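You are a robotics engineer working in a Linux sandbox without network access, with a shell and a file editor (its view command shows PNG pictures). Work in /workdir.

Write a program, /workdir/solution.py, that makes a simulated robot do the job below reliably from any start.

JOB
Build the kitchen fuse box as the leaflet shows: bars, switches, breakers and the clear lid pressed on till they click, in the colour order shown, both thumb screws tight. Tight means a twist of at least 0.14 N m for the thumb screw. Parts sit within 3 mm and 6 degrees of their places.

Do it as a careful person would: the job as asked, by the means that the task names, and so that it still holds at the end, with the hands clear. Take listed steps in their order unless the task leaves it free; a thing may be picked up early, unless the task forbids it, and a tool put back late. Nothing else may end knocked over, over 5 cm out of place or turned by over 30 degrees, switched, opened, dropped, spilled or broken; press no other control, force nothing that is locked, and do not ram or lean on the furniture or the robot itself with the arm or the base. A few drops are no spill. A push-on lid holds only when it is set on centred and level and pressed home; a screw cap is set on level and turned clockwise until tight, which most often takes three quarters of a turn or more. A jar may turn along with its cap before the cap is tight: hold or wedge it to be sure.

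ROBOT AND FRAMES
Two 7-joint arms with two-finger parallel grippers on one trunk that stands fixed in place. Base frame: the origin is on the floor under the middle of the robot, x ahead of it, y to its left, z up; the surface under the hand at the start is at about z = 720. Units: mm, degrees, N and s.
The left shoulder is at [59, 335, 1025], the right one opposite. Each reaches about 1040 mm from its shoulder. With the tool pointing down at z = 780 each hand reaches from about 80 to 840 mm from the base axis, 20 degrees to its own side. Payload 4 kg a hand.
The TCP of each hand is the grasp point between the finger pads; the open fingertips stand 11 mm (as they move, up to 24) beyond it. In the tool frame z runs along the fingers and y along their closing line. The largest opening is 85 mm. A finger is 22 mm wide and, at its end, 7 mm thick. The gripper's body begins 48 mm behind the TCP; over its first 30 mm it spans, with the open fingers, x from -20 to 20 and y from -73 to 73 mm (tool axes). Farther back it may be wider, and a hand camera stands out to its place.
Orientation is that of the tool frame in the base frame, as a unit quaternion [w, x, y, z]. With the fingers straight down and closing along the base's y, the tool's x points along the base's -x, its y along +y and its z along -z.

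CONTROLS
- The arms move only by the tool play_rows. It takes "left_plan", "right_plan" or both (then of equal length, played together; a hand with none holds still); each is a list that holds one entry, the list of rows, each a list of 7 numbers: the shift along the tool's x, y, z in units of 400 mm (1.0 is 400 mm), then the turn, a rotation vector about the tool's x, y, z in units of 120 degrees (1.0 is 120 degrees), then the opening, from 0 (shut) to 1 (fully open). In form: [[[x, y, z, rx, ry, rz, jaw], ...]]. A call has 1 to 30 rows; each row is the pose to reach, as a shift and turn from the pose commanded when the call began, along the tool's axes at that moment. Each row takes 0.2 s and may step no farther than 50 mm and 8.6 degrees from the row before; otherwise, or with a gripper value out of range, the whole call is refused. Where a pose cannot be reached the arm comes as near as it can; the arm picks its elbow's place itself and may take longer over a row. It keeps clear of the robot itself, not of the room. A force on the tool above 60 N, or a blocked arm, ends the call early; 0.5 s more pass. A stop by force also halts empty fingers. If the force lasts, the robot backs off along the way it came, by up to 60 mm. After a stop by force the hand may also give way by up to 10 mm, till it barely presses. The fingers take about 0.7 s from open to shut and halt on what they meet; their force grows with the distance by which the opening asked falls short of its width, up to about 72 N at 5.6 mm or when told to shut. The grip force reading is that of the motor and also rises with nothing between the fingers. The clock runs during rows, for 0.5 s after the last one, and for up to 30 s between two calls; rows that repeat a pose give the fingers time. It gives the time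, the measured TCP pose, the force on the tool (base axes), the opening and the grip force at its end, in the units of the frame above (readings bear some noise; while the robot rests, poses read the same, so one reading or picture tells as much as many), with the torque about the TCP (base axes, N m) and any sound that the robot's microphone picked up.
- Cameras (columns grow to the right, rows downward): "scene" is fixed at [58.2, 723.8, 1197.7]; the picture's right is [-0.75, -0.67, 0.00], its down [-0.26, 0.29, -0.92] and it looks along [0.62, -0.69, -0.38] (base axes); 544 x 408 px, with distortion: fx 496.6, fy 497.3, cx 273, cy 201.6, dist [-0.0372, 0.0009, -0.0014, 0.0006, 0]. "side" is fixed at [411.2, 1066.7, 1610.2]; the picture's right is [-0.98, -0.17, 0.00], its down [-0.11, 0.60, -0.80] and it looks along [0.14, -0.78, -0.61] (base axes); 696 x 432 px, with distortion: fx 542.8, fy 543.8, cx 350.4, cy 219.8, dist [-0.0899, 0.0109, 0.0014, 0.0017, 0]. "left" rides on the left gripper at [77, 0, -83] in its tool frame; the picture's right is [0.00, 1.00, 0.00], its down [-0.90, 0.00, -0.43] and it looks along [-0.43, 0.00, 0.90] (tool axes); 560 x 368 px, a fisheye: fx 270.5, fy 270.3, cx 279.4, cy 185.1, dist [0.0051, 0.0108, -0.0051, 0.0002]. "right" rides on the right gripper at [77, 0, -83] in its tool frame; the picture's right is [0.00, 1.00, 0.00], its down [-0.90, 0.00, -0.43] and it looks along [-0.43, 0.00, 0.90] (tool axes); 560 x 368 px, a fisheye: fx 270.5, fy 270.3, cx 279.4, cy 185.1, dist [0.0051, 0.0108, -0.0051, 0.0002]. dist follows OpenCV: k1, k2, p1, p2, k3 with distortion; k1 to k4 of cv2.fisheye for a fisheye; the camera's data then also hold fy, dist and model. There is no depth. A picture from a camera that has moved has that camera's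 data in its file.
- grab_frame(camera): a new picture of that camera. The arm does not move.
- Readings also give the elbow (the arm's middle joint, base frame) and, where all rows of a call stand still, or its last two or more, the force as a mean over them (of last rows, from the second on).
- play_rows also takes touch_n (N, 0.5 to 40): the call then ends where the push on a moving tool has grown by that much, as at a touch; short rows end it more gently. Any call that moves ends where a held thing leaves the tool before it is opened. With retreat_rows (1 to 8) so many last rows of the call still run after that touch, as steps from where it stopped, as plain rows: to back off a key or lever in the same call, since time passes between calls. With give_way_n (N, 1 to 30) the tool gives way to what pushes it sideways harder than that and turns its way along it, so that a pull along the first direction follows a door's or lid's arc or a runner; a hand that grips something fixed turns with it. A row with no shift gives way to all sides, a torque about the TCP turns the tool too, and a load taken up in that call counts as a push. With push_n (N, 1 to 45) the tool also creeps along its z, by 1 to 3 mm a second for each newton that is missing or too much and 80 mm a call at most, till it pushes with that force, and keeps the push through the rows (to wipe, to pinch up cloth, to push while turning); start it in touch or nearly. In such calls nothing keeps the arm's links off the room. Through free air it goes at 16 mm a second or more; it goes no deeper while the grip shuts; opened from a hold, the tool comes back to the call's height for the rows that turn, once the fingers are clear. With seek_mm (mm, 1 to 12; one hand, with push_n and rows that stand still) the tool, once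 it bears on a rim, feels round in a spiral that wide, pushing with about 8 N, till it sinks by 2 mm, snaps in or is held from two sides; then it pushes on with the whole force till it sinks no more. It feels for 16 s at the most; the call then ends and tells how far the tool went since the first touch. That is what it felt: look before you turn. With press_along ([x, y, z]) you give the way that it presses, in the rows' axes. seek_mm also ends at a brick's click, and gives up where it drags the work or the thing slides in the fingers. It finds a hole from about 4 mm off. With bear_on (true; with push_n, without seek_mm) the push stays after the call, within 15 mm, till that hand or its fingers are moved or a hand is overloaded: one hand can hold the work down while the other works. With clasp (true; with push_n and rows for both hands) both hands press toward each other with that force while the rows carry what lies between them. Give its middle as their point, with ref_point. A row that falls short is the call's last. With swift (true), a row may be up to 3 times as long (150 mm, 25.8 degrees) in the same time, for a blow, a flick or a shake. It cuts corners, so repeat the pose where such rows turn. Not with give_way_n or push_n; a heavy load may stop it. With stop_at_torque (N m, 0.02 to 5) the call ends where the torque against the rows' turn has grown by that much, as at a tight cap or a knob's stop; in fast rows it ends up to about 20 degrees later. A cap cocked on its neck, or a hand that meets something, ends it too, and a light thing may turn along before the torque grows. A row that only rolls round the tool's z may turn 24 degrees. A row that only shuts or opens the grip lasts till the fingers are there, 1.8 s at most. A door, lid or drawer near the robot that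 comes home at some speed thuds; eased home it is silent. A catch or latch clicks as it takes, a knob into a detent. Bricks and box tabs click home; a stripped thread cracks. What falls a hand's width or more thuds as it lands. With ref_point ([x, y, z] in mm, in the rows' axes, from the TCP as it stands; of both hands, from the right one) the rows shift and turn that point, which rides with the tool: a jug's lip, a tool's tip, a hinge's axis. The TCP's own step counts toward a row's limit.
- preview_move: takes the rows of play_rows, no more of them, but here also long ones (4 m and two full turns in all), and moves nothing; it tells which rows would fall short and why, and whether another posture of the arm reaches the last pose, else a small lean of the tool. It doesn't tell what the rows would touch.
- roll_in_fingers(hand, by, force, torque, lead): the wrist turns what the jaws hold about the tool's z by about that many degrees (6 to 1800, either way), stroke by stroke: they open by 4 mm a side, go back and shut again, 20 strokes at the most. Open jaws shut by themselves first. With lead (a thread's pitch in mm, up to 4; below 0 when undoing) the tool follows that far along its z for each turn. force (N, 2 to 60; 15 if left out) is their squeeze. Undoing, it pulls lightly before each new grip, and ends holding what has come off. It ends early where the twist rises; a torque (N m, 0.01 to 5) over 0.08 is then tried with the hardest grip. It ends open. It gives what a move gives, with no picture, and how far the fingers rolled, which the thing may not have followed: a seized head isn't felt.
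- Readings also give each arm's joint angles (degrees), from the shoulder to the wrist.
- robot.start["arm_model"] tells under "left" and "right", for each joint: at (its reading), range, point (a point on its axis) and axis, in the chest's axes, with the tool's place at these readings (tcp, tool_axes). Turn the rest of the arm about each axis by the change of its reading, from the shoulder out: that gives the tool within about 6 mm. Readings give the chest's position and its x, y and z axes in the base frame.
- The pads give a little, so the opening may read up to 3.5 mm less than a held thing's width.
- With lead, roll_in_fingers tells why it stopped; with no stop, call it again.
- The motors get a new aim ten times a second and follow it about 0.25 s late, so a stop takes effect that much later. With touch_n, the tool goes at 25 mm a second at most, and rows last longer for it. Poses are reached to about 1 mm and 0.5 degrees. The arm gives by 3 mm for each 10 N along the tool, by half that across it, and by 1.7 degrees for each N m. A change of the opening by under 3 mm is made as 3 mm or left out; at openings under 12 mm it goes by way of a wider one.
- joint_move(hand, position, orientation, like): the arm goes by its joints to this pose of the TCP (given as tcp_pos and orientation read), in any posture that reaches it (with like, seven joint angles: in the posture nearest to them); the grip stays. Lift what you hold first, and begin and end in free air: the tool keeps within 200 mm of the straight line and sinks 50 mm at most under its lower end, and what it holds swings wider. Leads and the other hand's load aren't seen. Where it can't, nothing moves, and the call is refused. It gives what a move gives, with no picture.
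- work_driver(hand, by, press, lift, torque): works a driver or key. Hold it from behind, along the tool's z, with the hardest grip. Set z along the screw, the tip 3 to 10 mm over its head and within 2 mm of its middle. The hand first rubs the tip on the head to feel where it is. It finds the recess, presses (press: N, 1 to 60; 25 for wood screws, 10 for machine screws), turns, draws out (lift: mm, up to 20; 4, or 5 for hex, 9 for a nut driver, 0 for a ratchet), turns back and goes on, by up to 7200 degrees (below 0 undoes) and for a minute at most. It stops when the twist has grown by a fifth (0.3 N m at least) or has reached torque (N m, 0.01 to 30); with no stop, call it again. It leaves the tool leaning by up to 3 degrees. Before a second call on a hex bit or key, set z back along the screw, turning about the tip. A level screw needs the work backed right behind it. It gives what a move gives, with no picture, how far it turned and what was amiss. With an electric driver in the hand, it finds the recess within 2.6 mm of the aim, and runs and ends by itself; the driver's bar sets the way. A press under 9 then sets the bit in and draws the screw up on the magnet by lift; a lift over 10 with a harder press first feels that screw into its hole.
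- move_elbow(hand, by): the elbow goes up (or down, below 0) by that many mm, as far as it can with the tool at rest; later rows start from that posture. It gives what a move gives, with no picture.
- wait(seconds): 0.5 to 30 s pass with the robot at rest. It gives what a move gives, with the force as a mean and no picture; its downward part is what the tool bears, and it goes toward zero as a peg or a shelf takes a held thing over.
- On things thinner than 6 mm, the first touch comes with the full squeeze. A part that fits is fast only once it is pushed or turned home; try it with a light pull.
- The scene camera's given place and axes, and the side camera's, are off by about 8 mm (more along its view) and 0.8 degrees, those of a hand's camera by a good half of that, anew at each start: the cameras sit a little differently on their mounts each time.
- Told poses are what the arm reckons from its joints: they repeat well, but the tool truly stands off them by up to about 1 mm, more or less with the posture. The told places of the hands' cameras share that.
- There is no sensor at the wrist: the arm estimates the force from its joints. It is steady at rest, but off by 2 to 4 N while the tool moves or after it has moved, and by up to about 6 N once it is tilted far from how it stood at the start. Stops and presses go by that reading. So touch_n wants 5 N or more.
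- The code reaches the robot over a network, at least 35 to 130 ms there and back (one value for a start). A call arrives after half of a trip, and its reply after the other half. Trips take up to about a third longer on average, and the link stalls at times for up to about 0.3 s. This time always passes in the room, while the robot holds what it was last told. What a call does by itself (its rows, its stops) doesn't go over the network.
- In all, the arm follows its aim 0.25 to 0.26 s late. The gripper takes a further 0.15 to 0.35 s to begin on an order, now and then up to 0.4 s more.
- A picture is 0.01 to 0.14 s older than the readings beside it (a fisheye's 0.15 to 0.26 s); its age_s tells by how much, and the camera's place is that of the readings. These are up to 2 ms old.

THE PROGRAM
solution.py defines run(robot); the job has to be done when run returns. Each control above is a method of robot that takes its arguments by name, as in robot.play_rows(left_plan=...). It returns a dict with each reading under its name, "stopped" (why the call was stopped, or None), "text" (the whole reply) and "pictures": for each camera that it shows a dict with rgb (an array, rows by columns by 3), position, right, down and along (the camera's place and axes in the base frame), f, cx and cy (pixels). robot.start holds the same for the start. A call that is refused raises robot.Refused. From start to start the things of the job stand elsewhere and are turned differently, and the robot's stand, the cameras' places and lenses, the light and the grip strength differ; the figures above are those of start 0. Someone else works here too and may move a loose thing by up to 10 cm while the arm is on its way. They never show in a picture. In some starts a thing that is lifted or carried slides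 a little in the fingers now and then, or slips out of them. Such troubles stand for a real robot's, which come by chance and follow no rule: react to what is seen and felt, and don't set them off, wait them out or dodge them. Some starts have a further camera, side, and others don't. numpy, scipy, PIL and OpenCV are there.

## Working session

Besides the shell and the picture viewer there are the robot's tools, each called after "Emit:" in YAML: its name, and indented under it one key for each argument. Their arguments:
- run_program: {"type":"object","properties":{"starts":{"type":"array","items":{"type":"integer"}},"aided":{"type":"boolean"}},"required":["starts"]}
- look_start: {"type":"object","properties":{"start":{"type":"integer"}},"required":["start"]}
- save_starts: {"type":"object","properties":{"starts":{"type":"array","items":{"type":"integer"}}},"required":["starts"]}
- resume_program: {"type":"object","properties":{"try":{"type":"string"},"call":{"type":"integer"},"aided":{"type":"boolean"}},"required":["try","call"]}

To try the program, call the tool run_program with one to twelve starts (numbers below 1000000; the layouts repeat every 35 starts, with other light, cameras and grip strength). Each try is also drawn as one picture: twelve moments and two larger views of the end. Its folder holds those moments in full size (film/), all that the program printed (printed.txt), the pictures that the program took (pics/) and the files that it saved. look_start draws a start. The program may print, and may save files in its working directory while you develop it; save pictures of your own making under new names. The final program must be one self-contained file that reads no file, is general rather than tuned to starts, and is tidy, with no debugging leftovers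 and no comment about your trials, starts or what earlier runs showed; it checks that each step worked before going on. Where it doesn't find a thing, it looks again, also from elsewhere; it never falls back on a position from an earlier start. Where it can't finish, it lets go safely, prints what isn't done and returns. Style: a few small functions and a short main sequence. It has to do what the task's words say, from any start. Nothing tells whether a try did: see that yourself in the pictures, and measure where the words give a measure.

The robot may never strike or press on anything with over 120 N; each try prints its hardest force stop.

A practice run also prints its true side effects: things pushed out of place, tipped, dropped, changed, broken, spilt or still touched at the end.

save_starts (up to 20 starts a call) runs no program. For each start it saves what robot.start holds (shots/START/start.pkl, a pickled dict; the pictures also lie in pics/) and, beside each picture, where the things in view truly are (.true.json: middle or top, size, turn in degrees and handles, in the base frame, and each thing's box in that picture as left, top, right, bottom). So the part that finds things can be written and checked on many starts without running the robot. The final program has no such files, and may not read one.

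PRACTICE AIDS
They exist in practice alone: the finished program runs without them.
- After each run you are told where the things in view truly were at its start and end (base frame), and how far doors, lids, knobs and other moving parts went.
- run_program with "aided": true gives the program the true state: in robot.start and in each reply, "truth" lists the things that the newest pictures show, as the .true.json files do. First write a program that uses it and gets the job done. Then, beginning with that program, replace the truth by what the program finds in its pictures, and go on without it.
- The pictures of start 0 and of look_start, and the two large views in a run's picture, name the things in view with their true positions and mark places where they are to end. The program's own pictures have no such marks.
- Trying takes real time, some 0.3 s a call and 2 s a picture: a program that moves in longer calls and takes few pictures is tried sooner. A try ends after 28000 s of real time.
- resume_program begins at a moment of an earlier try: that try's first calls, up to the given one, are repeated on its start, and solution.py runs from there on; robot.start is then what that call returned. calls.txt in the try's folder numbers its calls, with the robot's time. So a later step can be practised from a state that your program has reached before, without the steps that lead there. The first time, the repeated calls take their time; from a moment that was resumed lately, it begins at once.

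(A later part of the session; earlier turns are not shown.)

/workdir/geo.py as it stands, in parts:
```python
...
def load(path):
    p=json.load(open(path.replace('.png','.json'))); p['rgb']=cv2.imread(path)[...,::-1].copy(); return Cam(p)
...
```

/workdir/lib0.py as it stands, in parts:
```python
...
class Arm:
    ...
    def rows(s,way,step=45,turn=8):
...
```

```bash
cd /workdir; cat dev.py exp_common.py; cat e4.py; cat t12.py
```

```text
import glob,json,pickle,sys,time
import numpy as np, cv2
def source(): return ''.join(open(f).read() for f in sorted(glob.glob('/workdir/src/*.py')))
exec(compile(source(),'all_src','exec'),globals())
open('/workdir/v/all_src.py','w').write(source())
def files(run): return [f for f in sorted(glob.glob(f'{run}/pics/*.png'),key=lambda f:int(f.split('/')[-1].split('_')[0])) if '/000_' not in f]
def loadv(f,mount=None,opening=85.2):
    p=json.load(open(f.replace('.png','.json'))); p['rgb']=cv2.imread(f)[...,::-1].copy()
    v=View(p,mount or Mount(),opening); v.name=f; return v
def rundir(s): return glob.glob(f'/workdir/runs/00[6-9]_start{s}')[0]
def truth(s):
    th={}
    for f in glob.glob(f'/workdir/shots/{s}/pics/*.true.json'):
        for t in json.load(open(f))['things']: th[(t['name'],tuple(t['centre']))]=t
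    return list(th.values())
def y0of(s): return [t for t in truth(s) if t['name']=='busbar'][0]['centre'][1]-20
def survey(s,cal=True):
    M={k:Mount() for k in('left','right')}
    if cal:
        for k,e in pickle.load(open('/workdir/v/mounts.pkl','rb'))[s].items(): M[k].error=e
    return [loadv(f,M['left' if 'left' in f else 'right']) for f in files(rundir(s))],M
def overlay(v,items,others=(),crop=None,scale=3,size=None,dots=True,pad=8):
    pts=[]
    for k,(s,T) in enumerate(items):
        keep=seen_edges(v,s,T,[i for j,i in enumerate(items) if j!=k]+list(others))
        P=carry(T,s.edge[keep]); A=s.edge_along[keep]@T[:3,:3].T
        pts.append(np.stack([v.project(P-.5*A),v.project(P+.5*A)],1))
    pts=np.vstack(pts)
    if crop is None:
        q=pts.reshape(-1,2) if len(pts) else np.array([[0,0],[560,368]])
        crop=(*np.maximum(q.min(0)-pad,0).astype(int),*np.minimum(q.max(0)+pad,[560,368]).astype(int))
    x0,y0,x1,y1=crop
    if size: scale=min(size[0]/(x1-x0),size[1]/(y1-y0))
    M=np.array([[scale,0,(0.5-x0)*scale-.5],[0,scale,(0.5-y0)*scale-.5]])
    im=cv2.warpAffine(v.rgb.clip(0,255).astype(np.uint8),M,size or (int((x1-x0)*scale),int((y1-y0)*scale)),flags=cv2.INTER_CUBIC)
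    if dots:
        for a,b in pts@M[:,:2].T+M[:,2]: cv2.line(im,tuple((a*16).astype(int)),tuple((b*16).astype(int)),(255,0,255),1,cv2.LINE_AA,4)
    return im
def sheet(ims,cols,name='v/a.png'):
    h=max(i.shape[0] for i in ims); w=max(i.shape[1] for i in ims)
    ims=[np.pad(i,((0,h-i.shape[0]),(0,w-i.shape[1]),(0,0))) for i in ims]
    while len(ims)%cols: ims.append(ims[0]*0)
    cv2.imwrite(name,np.vstack([np.hstack(ims[i:i+cols]) for i in range(0,len(ims),cols)])[...,::-1])
def label(im,t):
    cv2.putText(im,str(t),(3,14),0,0.5,(255,255,0),1,cv2.LINE_AA); return im
np.set_printoptions(precision=2,suppress=True,linewidth=160)
KIND={'main switch':('red',2),'earth leakage switch':('yellow',2),'purple breaker':('purple',1),'blue breaker':('blue',1),'black breaker':('dark',1),'orange breaker':('orange',1),'green breaker':('green',1),'blank module':('grey',1)}
def ortho(vs,xr,yr,z,res=1.,grid=0,origin=(0,0)):
    u,w=np.meshgrid(np.arange(yr[1],yr[0],-res),np.arange(xr[1],xr[0],-res)); P=np.stack([w+origin[0],u+origin[1],0*u+z],-1)
    best=np.full(u.shape,1e9); out=np.zeros(u.shape+(3,),np.uint8)
    for v in vs:
        px=v.project(P); ok=v.inside(px)&(px[...,1]<232)|v.inside(px)&(np.abs(px[...,0]-280)<60)&(px[...,1]<300); d=norm(P-v.pose[:3,3])+1e4*~ok; m=d<best
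        out[m]=cv2.remap(v.rgb,px.astype(np.float32),None,cv2.INTER_CUBIC).clip(0,255)[m]; best=np.minimum(best,d)
    if grid:
        for y in range(int(np.ceil(yr[0]/grid))*grid,yr[1],grid):
            c=int((yr[1]-y)/res); out[::4,c%out.shape[1]]=(255,0,255); cv2.putText(out,str(y),(c+2,12),0,.4,(255,255,0),1)
        for x in range(int(np.ceil(xr[0]/grid))*grid,xr[1],grid):
            c=int((xr[1]-x)/res); out[c%out.shape[0],::4]=(255,0,255); cv2.putText(out,str(x),(2,c-2),0,.4,(255,255,0),1)
    return out


import pickle, time, os
np.set_printoptions(precision=2,suppress=True,linewidth=200)
def extra(r): return ' | '.join(l for l in r['text'].split('\n') if not l.startswith(('t:','left_','right_','chest','left joints allow','right joints allow')) and l.strip())
class Logged:
    def __init__(s, robot):
        s.robot=robot; s.start=robot.start; s.Refused=robot.Refused; s.log=[]; s.n=0; s.t=0
    def __getattr__(s, name):
        f=getattr(s.robot,name)
        def call(**kw):
            s.n+=1; r=f(**kw); s.t=r.get('t',s.t); s.last=r
            s.log.append((s.n,name,kw,{k:v for k,v in r.items() if k!='pictures'},{c:{k:v for k,v in p.items() if k!='rgb'} for c,p in r.get('pictures',{}).items()}))
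            return r
        return call
    def save(s): pickle.dump(s.log,open('log.pkl','wb'))
def ori(yaw=0,tilt=0,tdir=0): return turn(Z,tdir)@turn(Y,-tilt)@turn(Z,yaw-tdir)@DOWN
def at(p,R): return shift(p)@R
def lookat(p,d,R): return at(np.array(p)-R[:3,:3]@(CAMERA[:3,2]*d+CAMERA[:3,3]),R)
def thing(r,name): return [t for t in r['truth'] if t['name']==name]
def say(a,tag,*more): print(f'[{a.robot.n} t{a.robot.t:.0f}]',tag,a.pose[:3,3].round(1),'F',a.force.round(1),'M',a.torque,'w',a.width,extra(a.robot.last)[:150].replace('the commanded pose now',''),*more)
def run(robot):
    robot=Logged(robot)
    try: experiment(robot)
    finally: robot.save()
def calibrate(arms,y0):
    views=[]
    for a in arms:
        c=np.array([707,y0,745.]); way=np.degrees(np.arctan2(*(c-a.kinematics.shoulder)[1::-1]))
        for yaw,tilt,dd in ((0,25,0),(-90,25,0),(-150,10,0),(90,25,0),(20,55,0)):
            T=lookat(c,270,ori(way+yaw,tilt,way+dd))
            a.swing(T); a.move(still=1); views.append(a.look())
        a.swing(at((450,330*(1 if a.side=='left' else -1),1000),ori(0,10)))
    box=shift(707,y0,732)
    for re in((10,7,5,3,2),(4,3,2,1.2,.8),(2,1.2,.8,.8)):
        box,q=fit(BASE,box,views,slack=(5,5,3,.1,.1,1),reaches=re,remount=1.0)
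    print('box',untwist(box),q,[untwist(a.mount.error) for a in arms]); return box
TINY=np.repeat([.02,.005],3)
class S: pass
def pick(a,shape,pose,grasp,opening,lift=110,look=True):
    T=pose@grasp
    a.swing(shift(0,0,max(90,880-T[2,3]))@T); a.move(shift(0,0,55)@T,jaw=opening,still=3)
    v=a.look()
    if look:
        pose,q=fit(shape,pose,[v],slack=(3,3,.7,.3,.3,3),wobble=TINY,reaches=(5,3,2,1.2,.8)); print('  refit',untwist(pose),round(q,2)); T=pose@grasp
    a.move(shift(0,0,20)@T); a.move(T,step=5,touch_n=8); a.move(T,still=1)
    a.move(jaw=0,still=1); say(a,'shut'); held=inv(a.pose)@pose
    a.move(shift(0,0,20)@T,step=5); a.move(shift(0,0,lift)@T,step=25,still=2)
    v=a.look(); h,q=fit(shape,v.tool@held,[v],slack=(1.5,1,1.5,.7,1.5,.7),pivot=v.tool,wobble=TINY); h=inv(v.tool)@h
    print('  inhand vs grasp',untwist(h@inv(held)),round(q,2)); return h
def servo(a,shape,held,box,seat,hover,others=(),off=(0,0,0),rounds=2):
    for k in range(rounds):
        a.move(shift(np.array(off)+(0,0,hover))@box@seat@inv(held),step=15,still=3)
        v=a.look(); h,q=fit(shape,v.tool@held,[v],slack=(1,.7,1,.5,1,.5),pivot=v.tool,wobble=TINY)
        b,q2=fit(BASE,box,[v],others=[(shape,h),*others],slack=(1.5,1.5,1,.15,.15,.2),wobble=TINY)
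        print('  servo: dheld',untwist(inv(v.tool)@h@inv(held)),round(q,2),'dbox',apart(b,box),round(q2,2),'part-seat',apart(h,b@seat),'tool noise',apart(a.pose,v.tool)[:3])
        held,box=inv(v.tool)@h,b
    return held,box
def where(a,held,box,seat): return apart(a.pose@held,box@seat)
def release(a,shape,held,box,seat,opening,others=(),name=None):
    pose=a.pose@held; a.move(jaw=opening,still=1); say(a,'open'); a.move(shift(0,0,15)@a.pose,step=5); a.move(shift(0,0,45)@a.pose,still=3); v=a.look()
    h,q=fit(shape,pose,[v],others=[(BASE,box),*others],slack=(1.5,1.5,2,2,2,2),wobble=TINY); b,q2=fit(BASE,box,[v],others=[(shape,h),*others],slack=(1.5,1.5,1,.15,.15,.2),wobble=TINY)
    print('  final',apart(h,b@seat),round(q,2),[(t['centre'],t['yaw'],t['tilt']) for t in thing(a.robot.last,name)] if 'truth' in a.robot.last else ''); a.move(shift(0,0,60)@a.pose)
def install(a,shape,pose,grasp,opening,box,seat,hover,others=(),off=(0,0,0),name=None,seek=0,forces=(10,20,30,45),lift=110,look=True):
    print('==',name)
    held=pick(a,shape,pose,grasp,opening,lift,look); a.swing(shift(0,0,lift)@box@seat@inv(held))
    a.move(shift(np.array(off)+(0,0,hover+25))@box@seat@inv(held),step=25)
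    held,b=servo(a,shape,held,box,seat,hover,others,off)
    a.move(shift(np.array(off)+(0,0,-3))@b@seat@inv(held),step=3,touch_n=6); say(a,'touch',where(a,held,b,seat))
    down=(a.pose[:3,:3].T@-Z).tolist()
    for f in forces:
        a.move(still=12,push_n=f,press_along=down,**({'seek_mm':seek} if seek else {})); say(a,f'push{f}',where(a,held,b,seat))
        if 'click' in a.text: break
    a.move(still=2); a.look()
    release(a,shape,held,b,seat,opening,others,name); return shape,box@seat
def experiment(robot):
    robot.start.setdefault('pictures',{})
    st=pickle.load(open('/workdir/shots/1/start.pkl','rb')); now=dict(robot.start)
    for k in ('arm_model','chest position','chest axes'): now[k]=st[k]
    r=robot.wait(seconds=.5); now.update({k:v for k,v in r.items() if k!='pictures'}); now['pictures']={k:robot.grab_frame(camera=k)['pictures'][k] for k in('left','right')}; robot.start=now
    L,R=Arm(robot,'left'),Arm(robot,'right'); y0=110; a=L
    L.mount.error=twist([-0.17,0.08,-4.28,0.11,-0.11,0.37]); box=shift(707,110,732); c=(COVER,box@shift(0,0,40))
    way=-17; G=lambda yaw,lean=30:turn(Z,yaw)@at((3,0,22.2),ori(0,lean))@shift(0,0,-24.3)
    base=shift(771.5,214.2,732+40+18.8-17+2.6); z=0
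    mz=lambda:round(float(a.torque@a.pose[:3,2]),3)
    P=lambda ang:base@G(way+55-ang)
    a.swing(shift(0,0,60)@P(0),P(55),P(110)); a.move(shift(0,0,20)@P(0),jaw=30); a.move(P(0),step=4,still=1); tight=0
    for k in range(9):
        a.move(jaw=17.3); g=robot.last['left_grasp_force']; ms=[]
        for part in np.linspace(0,110,15)[1:].reshape(2,7):
            a.move(*[P(x) for x in part],still=1); ms.append(mz())
        say(a,f'stroke{k}',g,ms)
        a.move(jaw=30,still=1)
        tight+=ms[1]<-.22
        if tight==2: break
        a.move(*[P(x) for x in np.linspace(110,0,15)[1:]])
    a.move(shift(0,0,30)@a.pose,still=2); a.look()
    T=base@at((0,0,43),ori(way,0)); a.move(shift(0,0,25)@T,T,step=10,still=2); say(a,'upright',apart(a.pose,T)); a.look()
    for tq in (.14,.2,.3,.45,.6,.8,1.0,1.3):
        a.note(robot.roll_in_fingers(hand='left',by=90,force=40,torque=tq,lead=.8)); say(a,f'roll{tq}')
        if 'crack' in a.text: break
    a.move(jaw=36,still=1); a.move(shift(0,0,40)@a.pose,still=2); a.look()
exec(open('/workdir/dev.py').read())
def white(vs,box):
    for m in {v.mount for v in vs}:
        P=carry(box,BASE.face); c=[sample(v.rgb,v.project(P[unhidden(v,P,(BASE.face_colour=='white')&((unit(v.pose[:3,3]-P)*BASE.face_out).sum(1)>.5),[(BASE,box)])])) for v in vs if v.mount is m]
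        m.white=np.median(np.vstack(c),0)
if __name__=='__main__':
  for s in map(int,sys.argv[1:]):
    vs,M=survey(s,cal=False); y0=y0of(s); t=time.time()
    base=Thing('base',BASE); scan=Scan(vs,BENCH_LOW,BENCH_HIGH); H=height_map([])+12
    G=scan.guesses(base,H); R=[refine(BASE,g,vs,[]) for g in G]
    print(s,[(tuple((untwist(p)[[0,1,5]]-(707,y0,0)).round().astype(int).tolist()),round(m,2)) for p,m in sorted(R,key=lambda r:-r[1])[:3]],round(time.time()-t,1))
```

View /workdir/start0/pics/000_side.png

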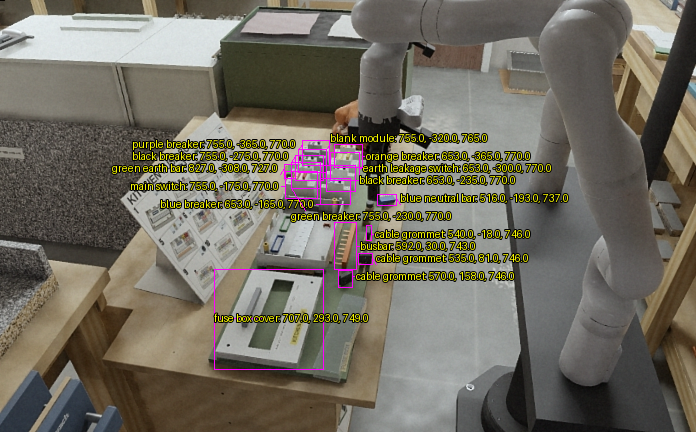

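```bash
cd /workdir; ls runs | tail -12; python3 - <<'E'
import pickle,glob,re,collections
c=collections.Counter()
for f in sorted(glob.glob('runs/01*/log.pkl')):
    for n,name,kw,r,p in pickle.load(open(f,'rb')):
        for l in r['text'].split('\n'):
            if not l.startswith(('t:','left_','right_','chest','left joints allow','right joints allow')) and l.strip():
                c[name+': '+re.sub(r'-?\d+\.?\d*','#',l)[:230]]+=1
        if r.get('stopped'): c['STOP '+re.sub(r'-?\d+\.?\d*','#',str(r['stopped']))[:200]]+=1
for k,v in c.most_common(): print(v,k)
print(r.keys())
E
```

```text
009_start31
009_start32
009_start33
009_start34
010_start0
011_start0
012_start0
013_start1
013_start2
014_start1
015_start1
016_start1
157 grab_frame: taken
29 roll_in_fingers: fingers rolled: #
29 roll_in_fingers: strokes: #
24 play_rows: left hand out of reach, approached as far as the arm can: row # (row #: joint # at its end (# is at the shoulder); short by # mm and # degrees)
23 play_rows: stops so far: #
8 play_rows: stopped in row # (right hand): the force on the tool changed by as much as was asked; the commanded pose now lies on the row's line, as far along as the tool got
8 STOP stopped in row # (right hand): the force on the tool changed by as much as was asked; the commanded pose now lies on the row's line, as far along as the tool got
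8 roll_in_fingers: stopped: the jaws are shut, and hold nothing
8 STOP the jaws are shut, and hold nothing
7 play_rows: right hand out of reach, approached as far as the arm can: row # (row #: joint # at its end (# is at the shoulder); short by # mm and # degrees)
7 play_rows: stopped in row # (left hand): the torque grew by the amount asked; the commanded pose is now the measured one
7 STOP stopped in row # (left hand): the torque grew by the amount asked; the commanded pose is now the measured one
5 play_rows: stopped in row # (left hand): the held thing left the tool; the commanded pose is now the measured one
5 STOP stopped in row # (left hand): the held thing left the tool; the commanded pose is now the measured one
4 play_rows: stopped in row # (left hand): the force on the tool changed by as much as was asked; the commanded pose now lies on the row's line, as far along as the tool got
4 STOP stopped in row # (left hand): the force on the tool changed by as much as was asked; the commanded pose now lies on the row's line, as far along as the tool got
4 play_rows: the right tool went since the first touch: [#, #, #]
3 wait: stops so far: #
3 joint_move: stops so far: #
3 roll_in_fingers: stopped: the twist at the wrist rose to the torque asked for
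3 STOP the twist at the wrist rose to the torque asked for
3 play_rows: heard: snap
2 play_rows: stopped in row # (right hand): the held thing left the tool; the commanded pose is now the measured one
2 STOP stopped in row # (right hand): the held thing left the tool; the commanded pose is now the measured one
1 play_rows: stopped in row # (right hand): the arm was blocked; the commanded pose is now the measured one
1 STOP stopped in row # (right hand): the arm was blocked; the commanded pose is now the measured one
1 play_rows: stopped in row # (right hand): it sank and bears again, or is held from two sides; the commanded pose is now the measured one
1 STOP stopped in row # (right hand): it sank and bears again, or is held from two sides; the commanded pose is now the measured one
dict_keys(['stopped', 'text', 'taken'])
```

```bash
cd /workdir; sed -n '/^def experiment/,$p' e3.py; grep -h -v "^  \(servo\|refit\)" runs/013*/printed.txt | cut -c1-210 | head -70
```

```text
def experiment(robot):
    robot.start.setdefault('pictures',{})
    st=pickle.load(open('/workdir/shots/1/start.pkl','rb')); now=dict(robot.start)
    for k in ('arm_model','chest position','chest axes'): now[k]=st[k]
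    r=robot.wait(seconds=.5); now.update({k:v for k,v in r.items() if k!='pictures'}); now['pictures']={k:robot.grab_frame(camera=k)['pictures'][k] for k in('left','right')}; robot.start=now
    L,R=Arm(robot,'left'),Arm(robot,'right'); y0=110; a=L
    L.mount.error=twist([-0.17,0.08,-4.28,0.11,-0.11,0.37]); box=shift(707,110,732); c=(COVER,box@shift(0,0,40))
    way=-17; G=lambda yaw,lean=30:turn(Z,yaw)@at((3,0,22.2),ori(0,lean))@shift(0,0,-24.3)
    seat=shift(64,105,40+18.8-17+2.3)
    held=pick(a,SCREW,shift(553,y0-85,733),G(-10),36); seat=seat@turn(Z,way+55+10); a.swing(shift(0,0,70)@box@seat@inv(held))
    held,b=servo(a,SCREW,held,box,seat,22,[c])
    a.move(b@seat@inv(held),step=3,touch_n=6); say(a,'touch',where(a,held,b,seat)); a.move(still=2); a.look()
    a.move(still=8,push_n=5,press_along=(a.pose[:3,:3].T@-Z).tolist()); say(a,'push',where(a,held,b,seat))
    base=a.pose@held; base=shift(base[:3,3]); print(base[:3,3]); z=0
    mz=lambda:round(float(a.torque@a.pose[:3,2]),3)
    tight=0
    for k in range(26):
        P=lambda ang:shift(0,0,z-.8*ang/360)@base@G(way+55-ang)
        a.move(P(16),still=0); m0=mz()
        ok=a.move(*[P(x) for x in np.linspace(16,110,13)[1:]],stop_at_torque=.2); 
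        ang=-untwist(a.pose@inv(P(0)))[5]; say(a,f'stroke{k}',m0,mz(),round(ang)); z-=.8*ang/360
        if not ok:
            tight+=1; a.move(still=2); say(a,' rest',mz())
            if tight>=2 and k>15: break
        a.move(jaw=30,still=1)
        if k%6==5: a.look()
        back=np.linspace(ang,0,int(ang/7.5)+2)[1:]; a.move(*[shift(0,0,z)@base@G(way+55-x) for x in back]); a.move(jaw=17.5)
    a.move(jaw=32,still=1); a.move(shift(0,0,30)@a.pose,still=2); a.look()
    T=base@at((0,0,41+z),ori(way,0)); a.move(shift(0,0,25)@T,T,step=10,still=2); say(a,'upright',apart(a.pose,T)); a.look()
    for tq in (.14,.2,.3,.45,.7,1.0):
        a.note(robot.roll_in_fingers(hand='left',by=90,force=40,torque=tq,lead=.8)); say(a,f'roll{tq}')
        if 'crack' in a.text: break
    a.move(jaw=36,still=1); a.move(shift(0,0,60)@a.pose,still=2); a.look()
y0 110.0 /workdir/runs/013_start1 True
box [706.67 110.29 731.7   -0.02  -0.01   0.05] 0.6574829253883883 [array([-0.17,  0.08, -4.28,  0.11, -0.11,  0.37]), array([ 5.7 ,  3.4 , -9.86, -0.5 , -0.01,  0.27])]
== fuse box cover
[39 t98] shut [754.5 399.2 777.2] F [-1.5 -1.4  2.2] M [ 0.16  0.09 -0.05] w 11.9  
  inhand vs grasp [-1.48 -0.83 -0.48  0.42 -0.12  0.07] 0.53
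[49 t110] touch [753.4 114.8 817.9] F [-0.8  2.   0.4] M [ 0.03 -0.07  0.16] w 11.9 stopped in row 9 (left hand): the force on the tool changed by as much as was asked; the commanded pose now lies on the row's 
[50 t113] push10 [753.9 115.  817.2] F [-3.3  4.1  9. ] M [-0.15  0.33  0.13] w 11.9   [ 0.57  0.99  1.31  0.09  0.02 -0.01]
[51 t116] push25 [754.  115.  817.1] F [-11.2   6.6  25. ] M [0.07 0.44 0.15] w 11.9   [ 0.8   0.91  1.09  0.08 -0.13  0.1 ]
[54 t119] open [754.  115.  817.2] F [-0.4 -0.2  0.8] M [-0.03  0.03  0.15] w 29.9  
  final [ 0.67 -0.46  1.13 -0.31  0.21  0.05] 0.57 [([708.0, 109.0, 789.0], -90.0, 0)]
[66 t138] shut [553.4  25.9 776.9] F [-1.  -0.9 -0.8] M [ 0.16 -0.01 -0.03] w 20.2  
  inhand vs grasp [-0.28  0.16 -0.58 -0.1   0.18 -0.  ] 0.38
[75 t148] touch [643.5   5.8 826.4] F [ 0.4 -1.2 -1.1] M [0.24 0.36 0.11] w 20.2 stopped in row 7 (right hand): the force on the tool changed by as much as was asked; the commanded pose now lies on the row's li
[78 t158] seek [643.    5.2 826.5] F [ 0.4 -0.8  0. ] M [-0.02  0.23 -0.08] w 20.2 stopped in row 10 (right hand): it sank and bears again, or is held from two sides; the commanded pose is now the measured one 
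[81 t192] roll [641.7   4.5 825.9] F [ 0.5 -1.9 -1.6] M [0.42 0.22 0.07] w 28.8  fingers rolled: 360.0 | strokes: 4 [-1.08 -1.41  8.75  0.84 -1.23 -0.01]
[83 t225] roll [641.6   4.8 824.8] F [ 1.9 -0.4 -1.2] M [ 0.18  0.26 -0.16] w 29.2  fingers rolled: 360.0 | strokes: 4 [-1.47 -0.46  7.65  1.71 -0.85  0.23]
[85 t259] roll [642.1   5.4 823.5] F [-1.  -0.9  0. ] M [ 0.25 -0.03 -0.12] w 29.2  fingers rolled: 360.0 | strokes: 4 [-1.14  0.11  6.35  1.66 -0.62 -0.01]
[87 t293] roll [642.4   4.6 823.1] F [ 1.1 -1.3 -0.3] M [ 0.35  0.26 -0.15] w 29.2  fingers rolled: 360.0 | strokes: 4 [-0.87 -0.52  5.95  1.89 -0.58 -0.01]
[89 t328] roll [641.9   4.9 823. ] F [-1.3  0.5 -2.1] M [-0.04 -0.09 -0.16] w 29.2  fingers rolled: 360.0 | strokes: 4 [-1.17 -0.37  5.85  1.7  -0.85 -0.71]
[91 t362] roll [642.9   4.7 822.1] F [0.3 0.  0.5] M [-0.01  0.16  0.05] w 29.2  fingers rolled: 360.0 | strokes: 4 [-0.08 -0.55  4.95  1.72 -0.96 -0.82]
[93 t374] roll [642.9   4.7 822.2] F [-1.3  0.1 -0.5] M [ 0.05 -0.12  0.  ] w 29.2 the twist at the wrist rose to the torque asked for fingers rolled: 2.0 | strokes: 2 | stopped: the twist at the wrist rose to 
== lid
[105 t394] shut [565.4 395.4 767.9] F [-0.4 -1.8  2.2] M [ 0.44 -0.02  0.14] w 53.6  
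  inhand vs grasp [ 1.46 -0.88 -0.43  0.07 -0.91  0.29] 0.58
[115 t407] touch [706.4 111.5 828.2] F [-0.8 -1.2  1.4] M [ 0.3  -0.18 -0.01] w 53.6 stopped in row 8 (left hand): the force on the tool changed by as much as was asked; the commanded pose now lies on the row's
[116 t410] push10 [706.4 111.4 827.8] F [ 0.1 -0.5  9.3] M [ 0.47  0.06 -0.06] w 53.6   [ 0.42  0.64  2.92  0.52 -0.17  0.14]
[117 t412] push20 [707.1 111.5 827.6] F [-3.5  1.2 19.4] M [ 0.52  0.25 -0.06] w 53.6   [ 1.17  0.7   2.72  0.44 -0.25  0.15]
[118 t416] push30 [706.8 111.8 826.8] F [-10.    3.8  30. ] M [ 0.52  0.37 -0.04] w 53.3  heard: snap [ 0.87  1.    1.92  0.44 -0.25  0.15]
[119 t418] push45 [707.  111.8 826.7] F [-15.8   6.2  44. ] M [ 0.4   0.58 -0.06] w 53.3   [ 1.03  0.75  1.82  0.04 -0.19 -0.02]
[122 t421] open [707.  111.8 826.6] F [ 0.2 -0.9  1.8] M [ 0.15  0.03 -0.02] w 66.2  
  final [ 0.88  0.92  5.54  0.37 -0.52 -0.  ] 0.51 []
y0 -40.0 /workdir/runs/013_start2 True
box [707.11 -39.23 733.51   0.02  -0.19  -0.  ] 0.6046628190113092 [array([-2.14,  3.78, -5.89,  0.43,  0.18, -0.28]), array([-0.89, -4.92,  5.33, -0.12,  0.56, -0.11])]
== cable grommet
[39 t98] shut [527.5 -66.7 770.7] F [-1.4  3.7 -1.9] M [-0.53 -0.45 -0.34] w 31.9  
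  inhand vs grasp [ 0.57 -0.07  0.46 -0.05 -0.65 -0.14] 0.38
[49 t112] touch [776.5 -93.9 791.8] F [ 0.3  0.3 -0.5] M [-0.21 -0.32 -0.14] w 31.9 stopped in row 12 (right hand): the force on the tool changed by as much as was asked; the commanded pose now lies on the row'
[50 t115] push8 [776.7 -93.7 791.7] F [-3.7 -3.4  8. ] M [-0.18 -0.39 -0.12] w 31.9   [ 1.63 -0.57  8.34 -0.11 -0.74 -0.05]
[53 t117] open [776.6 -93.6 791.5] F [-0.5  0.5 -1.8] M [-0.03 -0.3   0.  ] w 48.1  
  final [ 0.23 -0.89  7.64 -0.31  0.17 -0.19] 0.54 [([505.0, 118.0, 725.0], -79.0, 90), ([540.0, -4.0, 746.0], -90.0, 0), ([790.0, -95.0, 757.0], -90.0, 0)]
[59 t126] ptouch [785.8 -94.7 797.6] F [ 0.5 -0.2  1.8] M [0.04 0.07 0.12] w 0.0   [ 0.28 -0.45 -2.29 -0.01  0.03  0.37]
[60 t129] press10 [786.3 -94.7 797.3] F [-2.3 -1.1 10.2] M [-0.02  0.03  0.09] w 0.0   [ 0.78 -0.45 -2.59  0.02 -0.45  0.26]
[61 t132] press20 [786.3 -94.6 797.2] F [-7.6 -2.9 20.4] M [-0.07  0.12  0.08] w 0.0   [ 0.78 -0.35 -2.69  0.02 -0.81  0.26]
[62 t135] press30 [786.9 -94.6 797.1] F [-12.   -5.5  29.6] M [-0.13  0.16  0.14] w 0.0   [ 1.38 -0.35 -2.79  0.02 -1.06  0.26]
[63 t137] open [787.5 -94.9 796.9] F [-0.6 -0.2  0.4] M [ 0.04 -0.23 -0.02] w 48.1  
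  final [-1.49 -0.29 -0.69 -0.47  3.35  0.11] 0.81 [([505.0, 118.0, 725.0], -79.0, 90), ([540.0, -4.0, 746.0], -90.0, 0), ([791.0, -95.0, 757.0], -90.0, 0)]
== cable grommet
[74 t150] shut [527.2  -2.8 770.3] F [-2.   2.  -0.1] M [-0.23 -0.44 -0.15] w 31.9  
  inhand vs grasp [ 0.54 -0.12  0.09 -0.23 -0.59  0.24] 0.44
[84 t163] touch [777.3 -38.5 792. ] F [-1.6 -0.6  0.1] M [-0.1  -0.39  0.04] w 31.9 stopped in row 12 (right hand): the force on the tool changed by as much as was asked; the commanded pose now lies on the row'
[85 t181] push10 [775.3 -38.7 791.3] F [ 0.2 -3.8  6.1] M [ 0.15 -0.56  0.8 ] w 31.9  the right tool went since the first touch: [-1.6, 0.1, -0.6] [ 1.44 -0.86  9.13  0.12 -2.53 -0.19]
[88 t183] open [775.3 -38.8 791.1] F [-1.8 -0.1 -1.3] M [-0.01 -0.6   0.02] w 48.1  
  final [ 1.8  -0.57  8.52  0.42 -3.32 -0.28] 0.4 [([505.0, 118.0, 725.0], -79.0, 90), ([790.0, -39.0, 757.0], -90.0, 0), ([790.0, -94.0, 757.0], -90.0, 0)]
[94 t192] ptouch [785.5 -39.5 797.6] F [-1.2  1.3 -0.1] M [-0.07 -0.27 -0.03] w 0.0   [-0.02 -0.25 -2.3  -0.09  0.03 -0.14]
[95 t195] press10 [786.  -39.5 797.3] F [-5.3 -0.6 10.3] M [-0.07 -0.26 -0.01] w 0.0   [ 0.48 -0.25 -2.6   0.02 -0.45 -0.1 ]
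[96 t198] press20 [786.1 -39.4 797.2] F [-10.3  -2.6  20.3] M [-0.14 -0.17  0.  ] w 0.0   [ 0.58 -0.15 -2.7  -0.06 -0.7  -0.25]
[97 t200] press30 [786.5 -39.3 797.1] F [-15.4  -4.8  30.1] M [-0.18 -0.11  0.03] w 0.0   [ 0.98 -0.05 -2.8   0.02 -1.17 -0.1 ]
[98 t203] open [787.3 -39.1 796.3] F [-1.9  1.4 -1.5] M [-0.02 -0.45 -0.06] w 48.7  
  final [-0.09 -0.28 -0.97 -0.44  0.79  0.21] 0.59 [([505.0, 118.0, 725.0], -79.0, 90), ([790.0, -40.0, 757.0], -90.0, 0), ([790.0, -95.0, 757.0], -90.0, 0)]
== busbar
[109 t222] shut [583.6 -18.8 763. ] F [0.3 0.5 1.7] M [-0.01  0.13  0.07] w 11.9  
  inhand vs grasp [-1.13  1.71 -1.06  0.17 -0.38  0.42] 0.64
[119 t233] touch [653.8  -9.1 773.1] F [-1.4 -0.5  2.7] M [-0.21 -0.15  0.13] w 11.9 stopped in row 6 (right hand): the force on the tool changed by as much as was asked; the commanded pose now lies on the row'
[120 t236] push10 [654.   -9.3 772.6] F [-4.1 -2.4  9.1] M [ 0.24 -0.09 -0.12] w 11.9   [ 0.69 -0.34  6.2   0.57  0.22  0.12]
[121 t239] push20 [654.6 -10.6 769.1] F [-8.6 -6.8 19.1] M [ 0.33  0.05 -0.03] w 11.9   [ 1.32 -1.52  2.69  0.81  0.14 -0.04]
[122 t242] push30 [654.8 -10.5 769.1] F [-11.1  -8.5  29.4] M [0.18 0.19 0.01] w 11.9   [ 1.52 -1.58  2.7   0.49  0.14 -0.04]
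[123 t245] push45 [655.  -10.5 769. ] F [-17.5 -12.2  44.4] M [-0.04  0.35 -0.03] w 11.9   [ 1.77 -1.62  2.6   0.41  0.05  0.12]
[126 t248] open [655.1 -10.2 769.1] F [-1.4  1.3  1.2] M [-0.07 -0.26  0.08] w 29.6  
  final [-0.38 -0.57  0.43 -0.88  0.47 -0.19] 0.52 [([664.0, -11.0, 746.0], -90.0, 0)]
== main switch
```

```bash
cd /workdir; grep -h -v "^  \(servo\|refit\)" runs/013_start2/printed.txt | cut -c1-200 | sed -n '40,80p'; python3 - <<'E'
import pickle,glob,re,collections
for f in sorted(glob.glob('runs/01*/log.pkl')):
    L=pickle.load(open(f,'rb'))
    for i,(n,name,kw,r,p) in enumerate(L):
        if 'left the tool' in r['text']:
            s='left' if 'left_plan' in kw else 'right'; rows=kw[s+'_plan'][0]
            prev=[x for x in L[:i] if s+'_grip_width' in x[3]][-1][3]
            print(f,n,{k:v for k,v in kw.items() if 'plan' not in k},len(rows),'jaw',round(rows[0][6]*85,1),'w',prev[s+'_grip_width'],'->',r[s+'_grip_width'],r[s+'_tcp_pos'],r['stopped'][:20])
E
cat runs/013_start2/calls.txt | sed -n '30,60p' | cut -c1-150; ls runs/013_start2
```

```text
[138 t268] shut [ 755.9 -226.2  807.5] F [-3.   0.5  0.3] M [ 0.06 -0.53 -0.16] w 44.7  
  inhand vs grasp [-1.36  0.92 -0.86 -0.01 -0.25  0.35] 0.56
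[148 t279] touch [ 706.7 -122.6  814.3] F [-2.5  0.1 -0.4] M [-0.06 -0.19 -0.17] w 44.7 stopped in row 5 (right hand): the force on the tool changed by as much as was asked; the commanded pose now lie
[149 t282] push10 [ 707.2 -122.7  814.2] F [-5.4 -0.9  8. ] M [-0.11  0.   -0.15] w 44.7   [ 0.79 -0.58  1.15 -0.24  0.02 -0.07]
[150 t285] push20 [ 707.2 -122.5  814.1] F [-6.1 -2.9 17.8] M [-0.14  0.36 -0.07] w 44.7   [ 0.8  -0.4   1.05 -0.25  0.01  0.01]
[151 t288] push30 [ 707.2 -123.3  813. ] F [-10.5  -4.   27.4] M [-0.27  0.57 -0.17] w 44.7  heard: snap [ 0.6  -0.97 -0.05 -0.08  0.16  0.11]
[152 t291] push45 [ 707.5 -123.4  812.9] F [-17.   -6.5  42.9] M [-0.27  0.82 -0.13] w 44.7   [ 0.9  -0.87 -0.14  0.08  0.16  0.11]
[155 t295] open [ 707.6 -123.5  812.9] F [-0.9  0.7  0.2] M [-0.12  0.03 -0.16] w 62.3  
  final [-0.02  0.54  0.33 -0.3   0.02  0.08] 0.71 [([708.0, -122.0, 776.0], -90.0, 0)]
== earth leakage switch
[166 t308] shut [ 655.3 -350.6  807.2] F [-2.5  1.   1.3] M [-0.27 -0.22 -0.14] w 44.7  
  inhand vs grasp [-1.36  1.54 -1.   -0.37 -0.21  0.18] 0.63
[176 t322] touch [708.2 -83.4 814.1] F [-1.4  0.   0.7] M [-0.03 -0.03 -0.01] w 44.7 stopped in row 24 (right hand): the force on the tool changed by as much as was asked; the commanded pose now lies 
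[177 t339] push30 [704.9 -86.2 814.1] F [ 5.2 -0.1  6.1] M [ 0.02 -0.29 -0.06] w 44.7  the right tool went since the first touch: [-3.4, -2.8, 0.1] [-0.44  0.29  1.06  1.21 -1.59 -0.93]
[178 t356] push45 [711.  -86.5 813.8] F [-6.8  2.8  4.7] M [0.05 0.22 0.54] w 44.7  the right tool went since the first touch: [5.9, -0.4, -0.1] [ 0.42  0.12  0.69  1.28  2.51 -1.7 ]
[181 t360] open [711.  -86.8 814.2] F [-1.   1.  -0.7] M [-0.07 -0.01 -0.06] w 62.3  
  final [-1.17  0.66  3.77 -0.22  3.19 -1.31] 0.38 [([707.0, -86.0, 777.0], -91.0, 0)]
== purple breaker
[192 t374] shut [ 756.2 -416.4  805.8] F [-1.8  1.2  0.6] M [-0.09 -0.28 -0.14] w 44.7  
  inhand vs grasp [-0.37  1.16 -0.99 -0.18 -0.23 -0.03] 0.5
[202 t388] touch [707.8 -58.5 812.7] F [-3.3 -1.9  3. ] M [ 0.09 -0.05 -0.01] w 44.7   [ 0.78 -0.28  0.92 -0.35 -0.1   0.05]
[203 t391] push10 [707.8 -58.6 812.6] F [-3.4 -2.6  7.8] M [ 0.05  0.06 -0.01] w 44.7   [ 0.96 -0.19  0.83 -0.19 -0.24 -0.13]
[204 t394] push20 [708.2 -58.5 812.4] F [-8.6 -5.1 19.8] M [-0.07  0.42 -0.02] w 44.7   [ 1.06 -0.19  0.62 -0.27  0.   -0.1 ]
[205 t397] push30 [707.8 -58.8 811.7] F [-13.7  -8.4  28.9] M [ 0.09  0.23 -0.01] w 44.7  heard: snap [ 0.66 -0.49 -0.08 -0.27  0.   -0.1 ]
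[206 t400] push45 [707.9 -58.7 811.6] F [-19.5 -11.   44.1] M [-0.26  0.69  0.03] w 44.7   [ 0.87 -0.27 -0.18 -0.18 -0.09 -0.03]
[209 t404] open [707.9 -58.7 811.6] F [-1.6 -1.4 -0.4] M [ 0.14 -0.15 -0.04] w 62.1  
  final [ 0.05  0.29  0.72  0.67  0.06 -0.06] 0.58 [([708.0, -58.0, 776.0], -90.0, 0)]
runs/013_start2/log.pkl 157 {} 5 jaw 62.0 w 63.2 -> 63.2 [706.7, -122.2, 838.9] stopped in row 3 (ri
runs/013_start2/log.pkl 211 {} 5 jaw 62.0 w 62.1 -> 60.9 [707.3, -58.6, 835.4] stopped in row 3 (ri
runs/014_start1/log.pkl 69 {} 3 jaw 17.5 w 29.9 -> 17.6 [763.1, 209.8, 836.5] stopped in row 3 (le
runs/014_start1/log.pkl 78 {} 2 jaw 17.5 w 29.9 -> 17.6 [762.9, 211.9, 836.4] stopped in row 2 (le
runs/014_start1/log.pkl 84 {'stop_at_torque': 0.2} 12 jaw 17.5 w 19.1 -> 18.0 [762.0, 216.3, 836.9] stopped in row 10 (l
runs/014_start1/log.pkl 94 {'stop_at_torque': 0.2} 12 jaw 17.5 w 18.4 -> 18.0 [761.4, 212.1, 832.4] stopped in row 1 (le
runs/014_start1/log.pkl 99 {'stop_at_torque': 0.2} 12 jaw 17.5 w 19.1 -> 17.3 [765.7, 221.8, 836.2] stopped in row 12 (l
30 76.4 s play_rows
31 76.4 s grab_frame
32 82.0 s joint_move
33 91.0 s joint_move
34 92.6 s play_rows
35 92.6 s grab_frame
36 93.4 s play_rows
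37 95.1 s play_rows
38 96.1 s play_rows
39 97.9 s play_rows
40 99.3 s play_rows
41 101.0 s play_rows
42 101.1 s grab_frame
43 104.4 s joint_move
44 105.6 s play_rows
45 107.1 s play_rows
46 107.2 s grab_frame
47 108.6 s play_rows
48 108.7 s grab_frame
49 111.7 s play_rows
50 114.7 s play_rows
51 115.7 s play_rows
52 115.7 s grab_frame
53 117.3 s play_rows
54 118.7 s play_rows
55 120.2 s play_rows
56 120.3 s grab_frame
57 121.3 s play_rows
58 122.9 s play_rows
59 125.7 s play_rows
60 128.6 s play_rows
calls.txt
film
film.png
log.pkl
pics
printed.txt
solution.py
```

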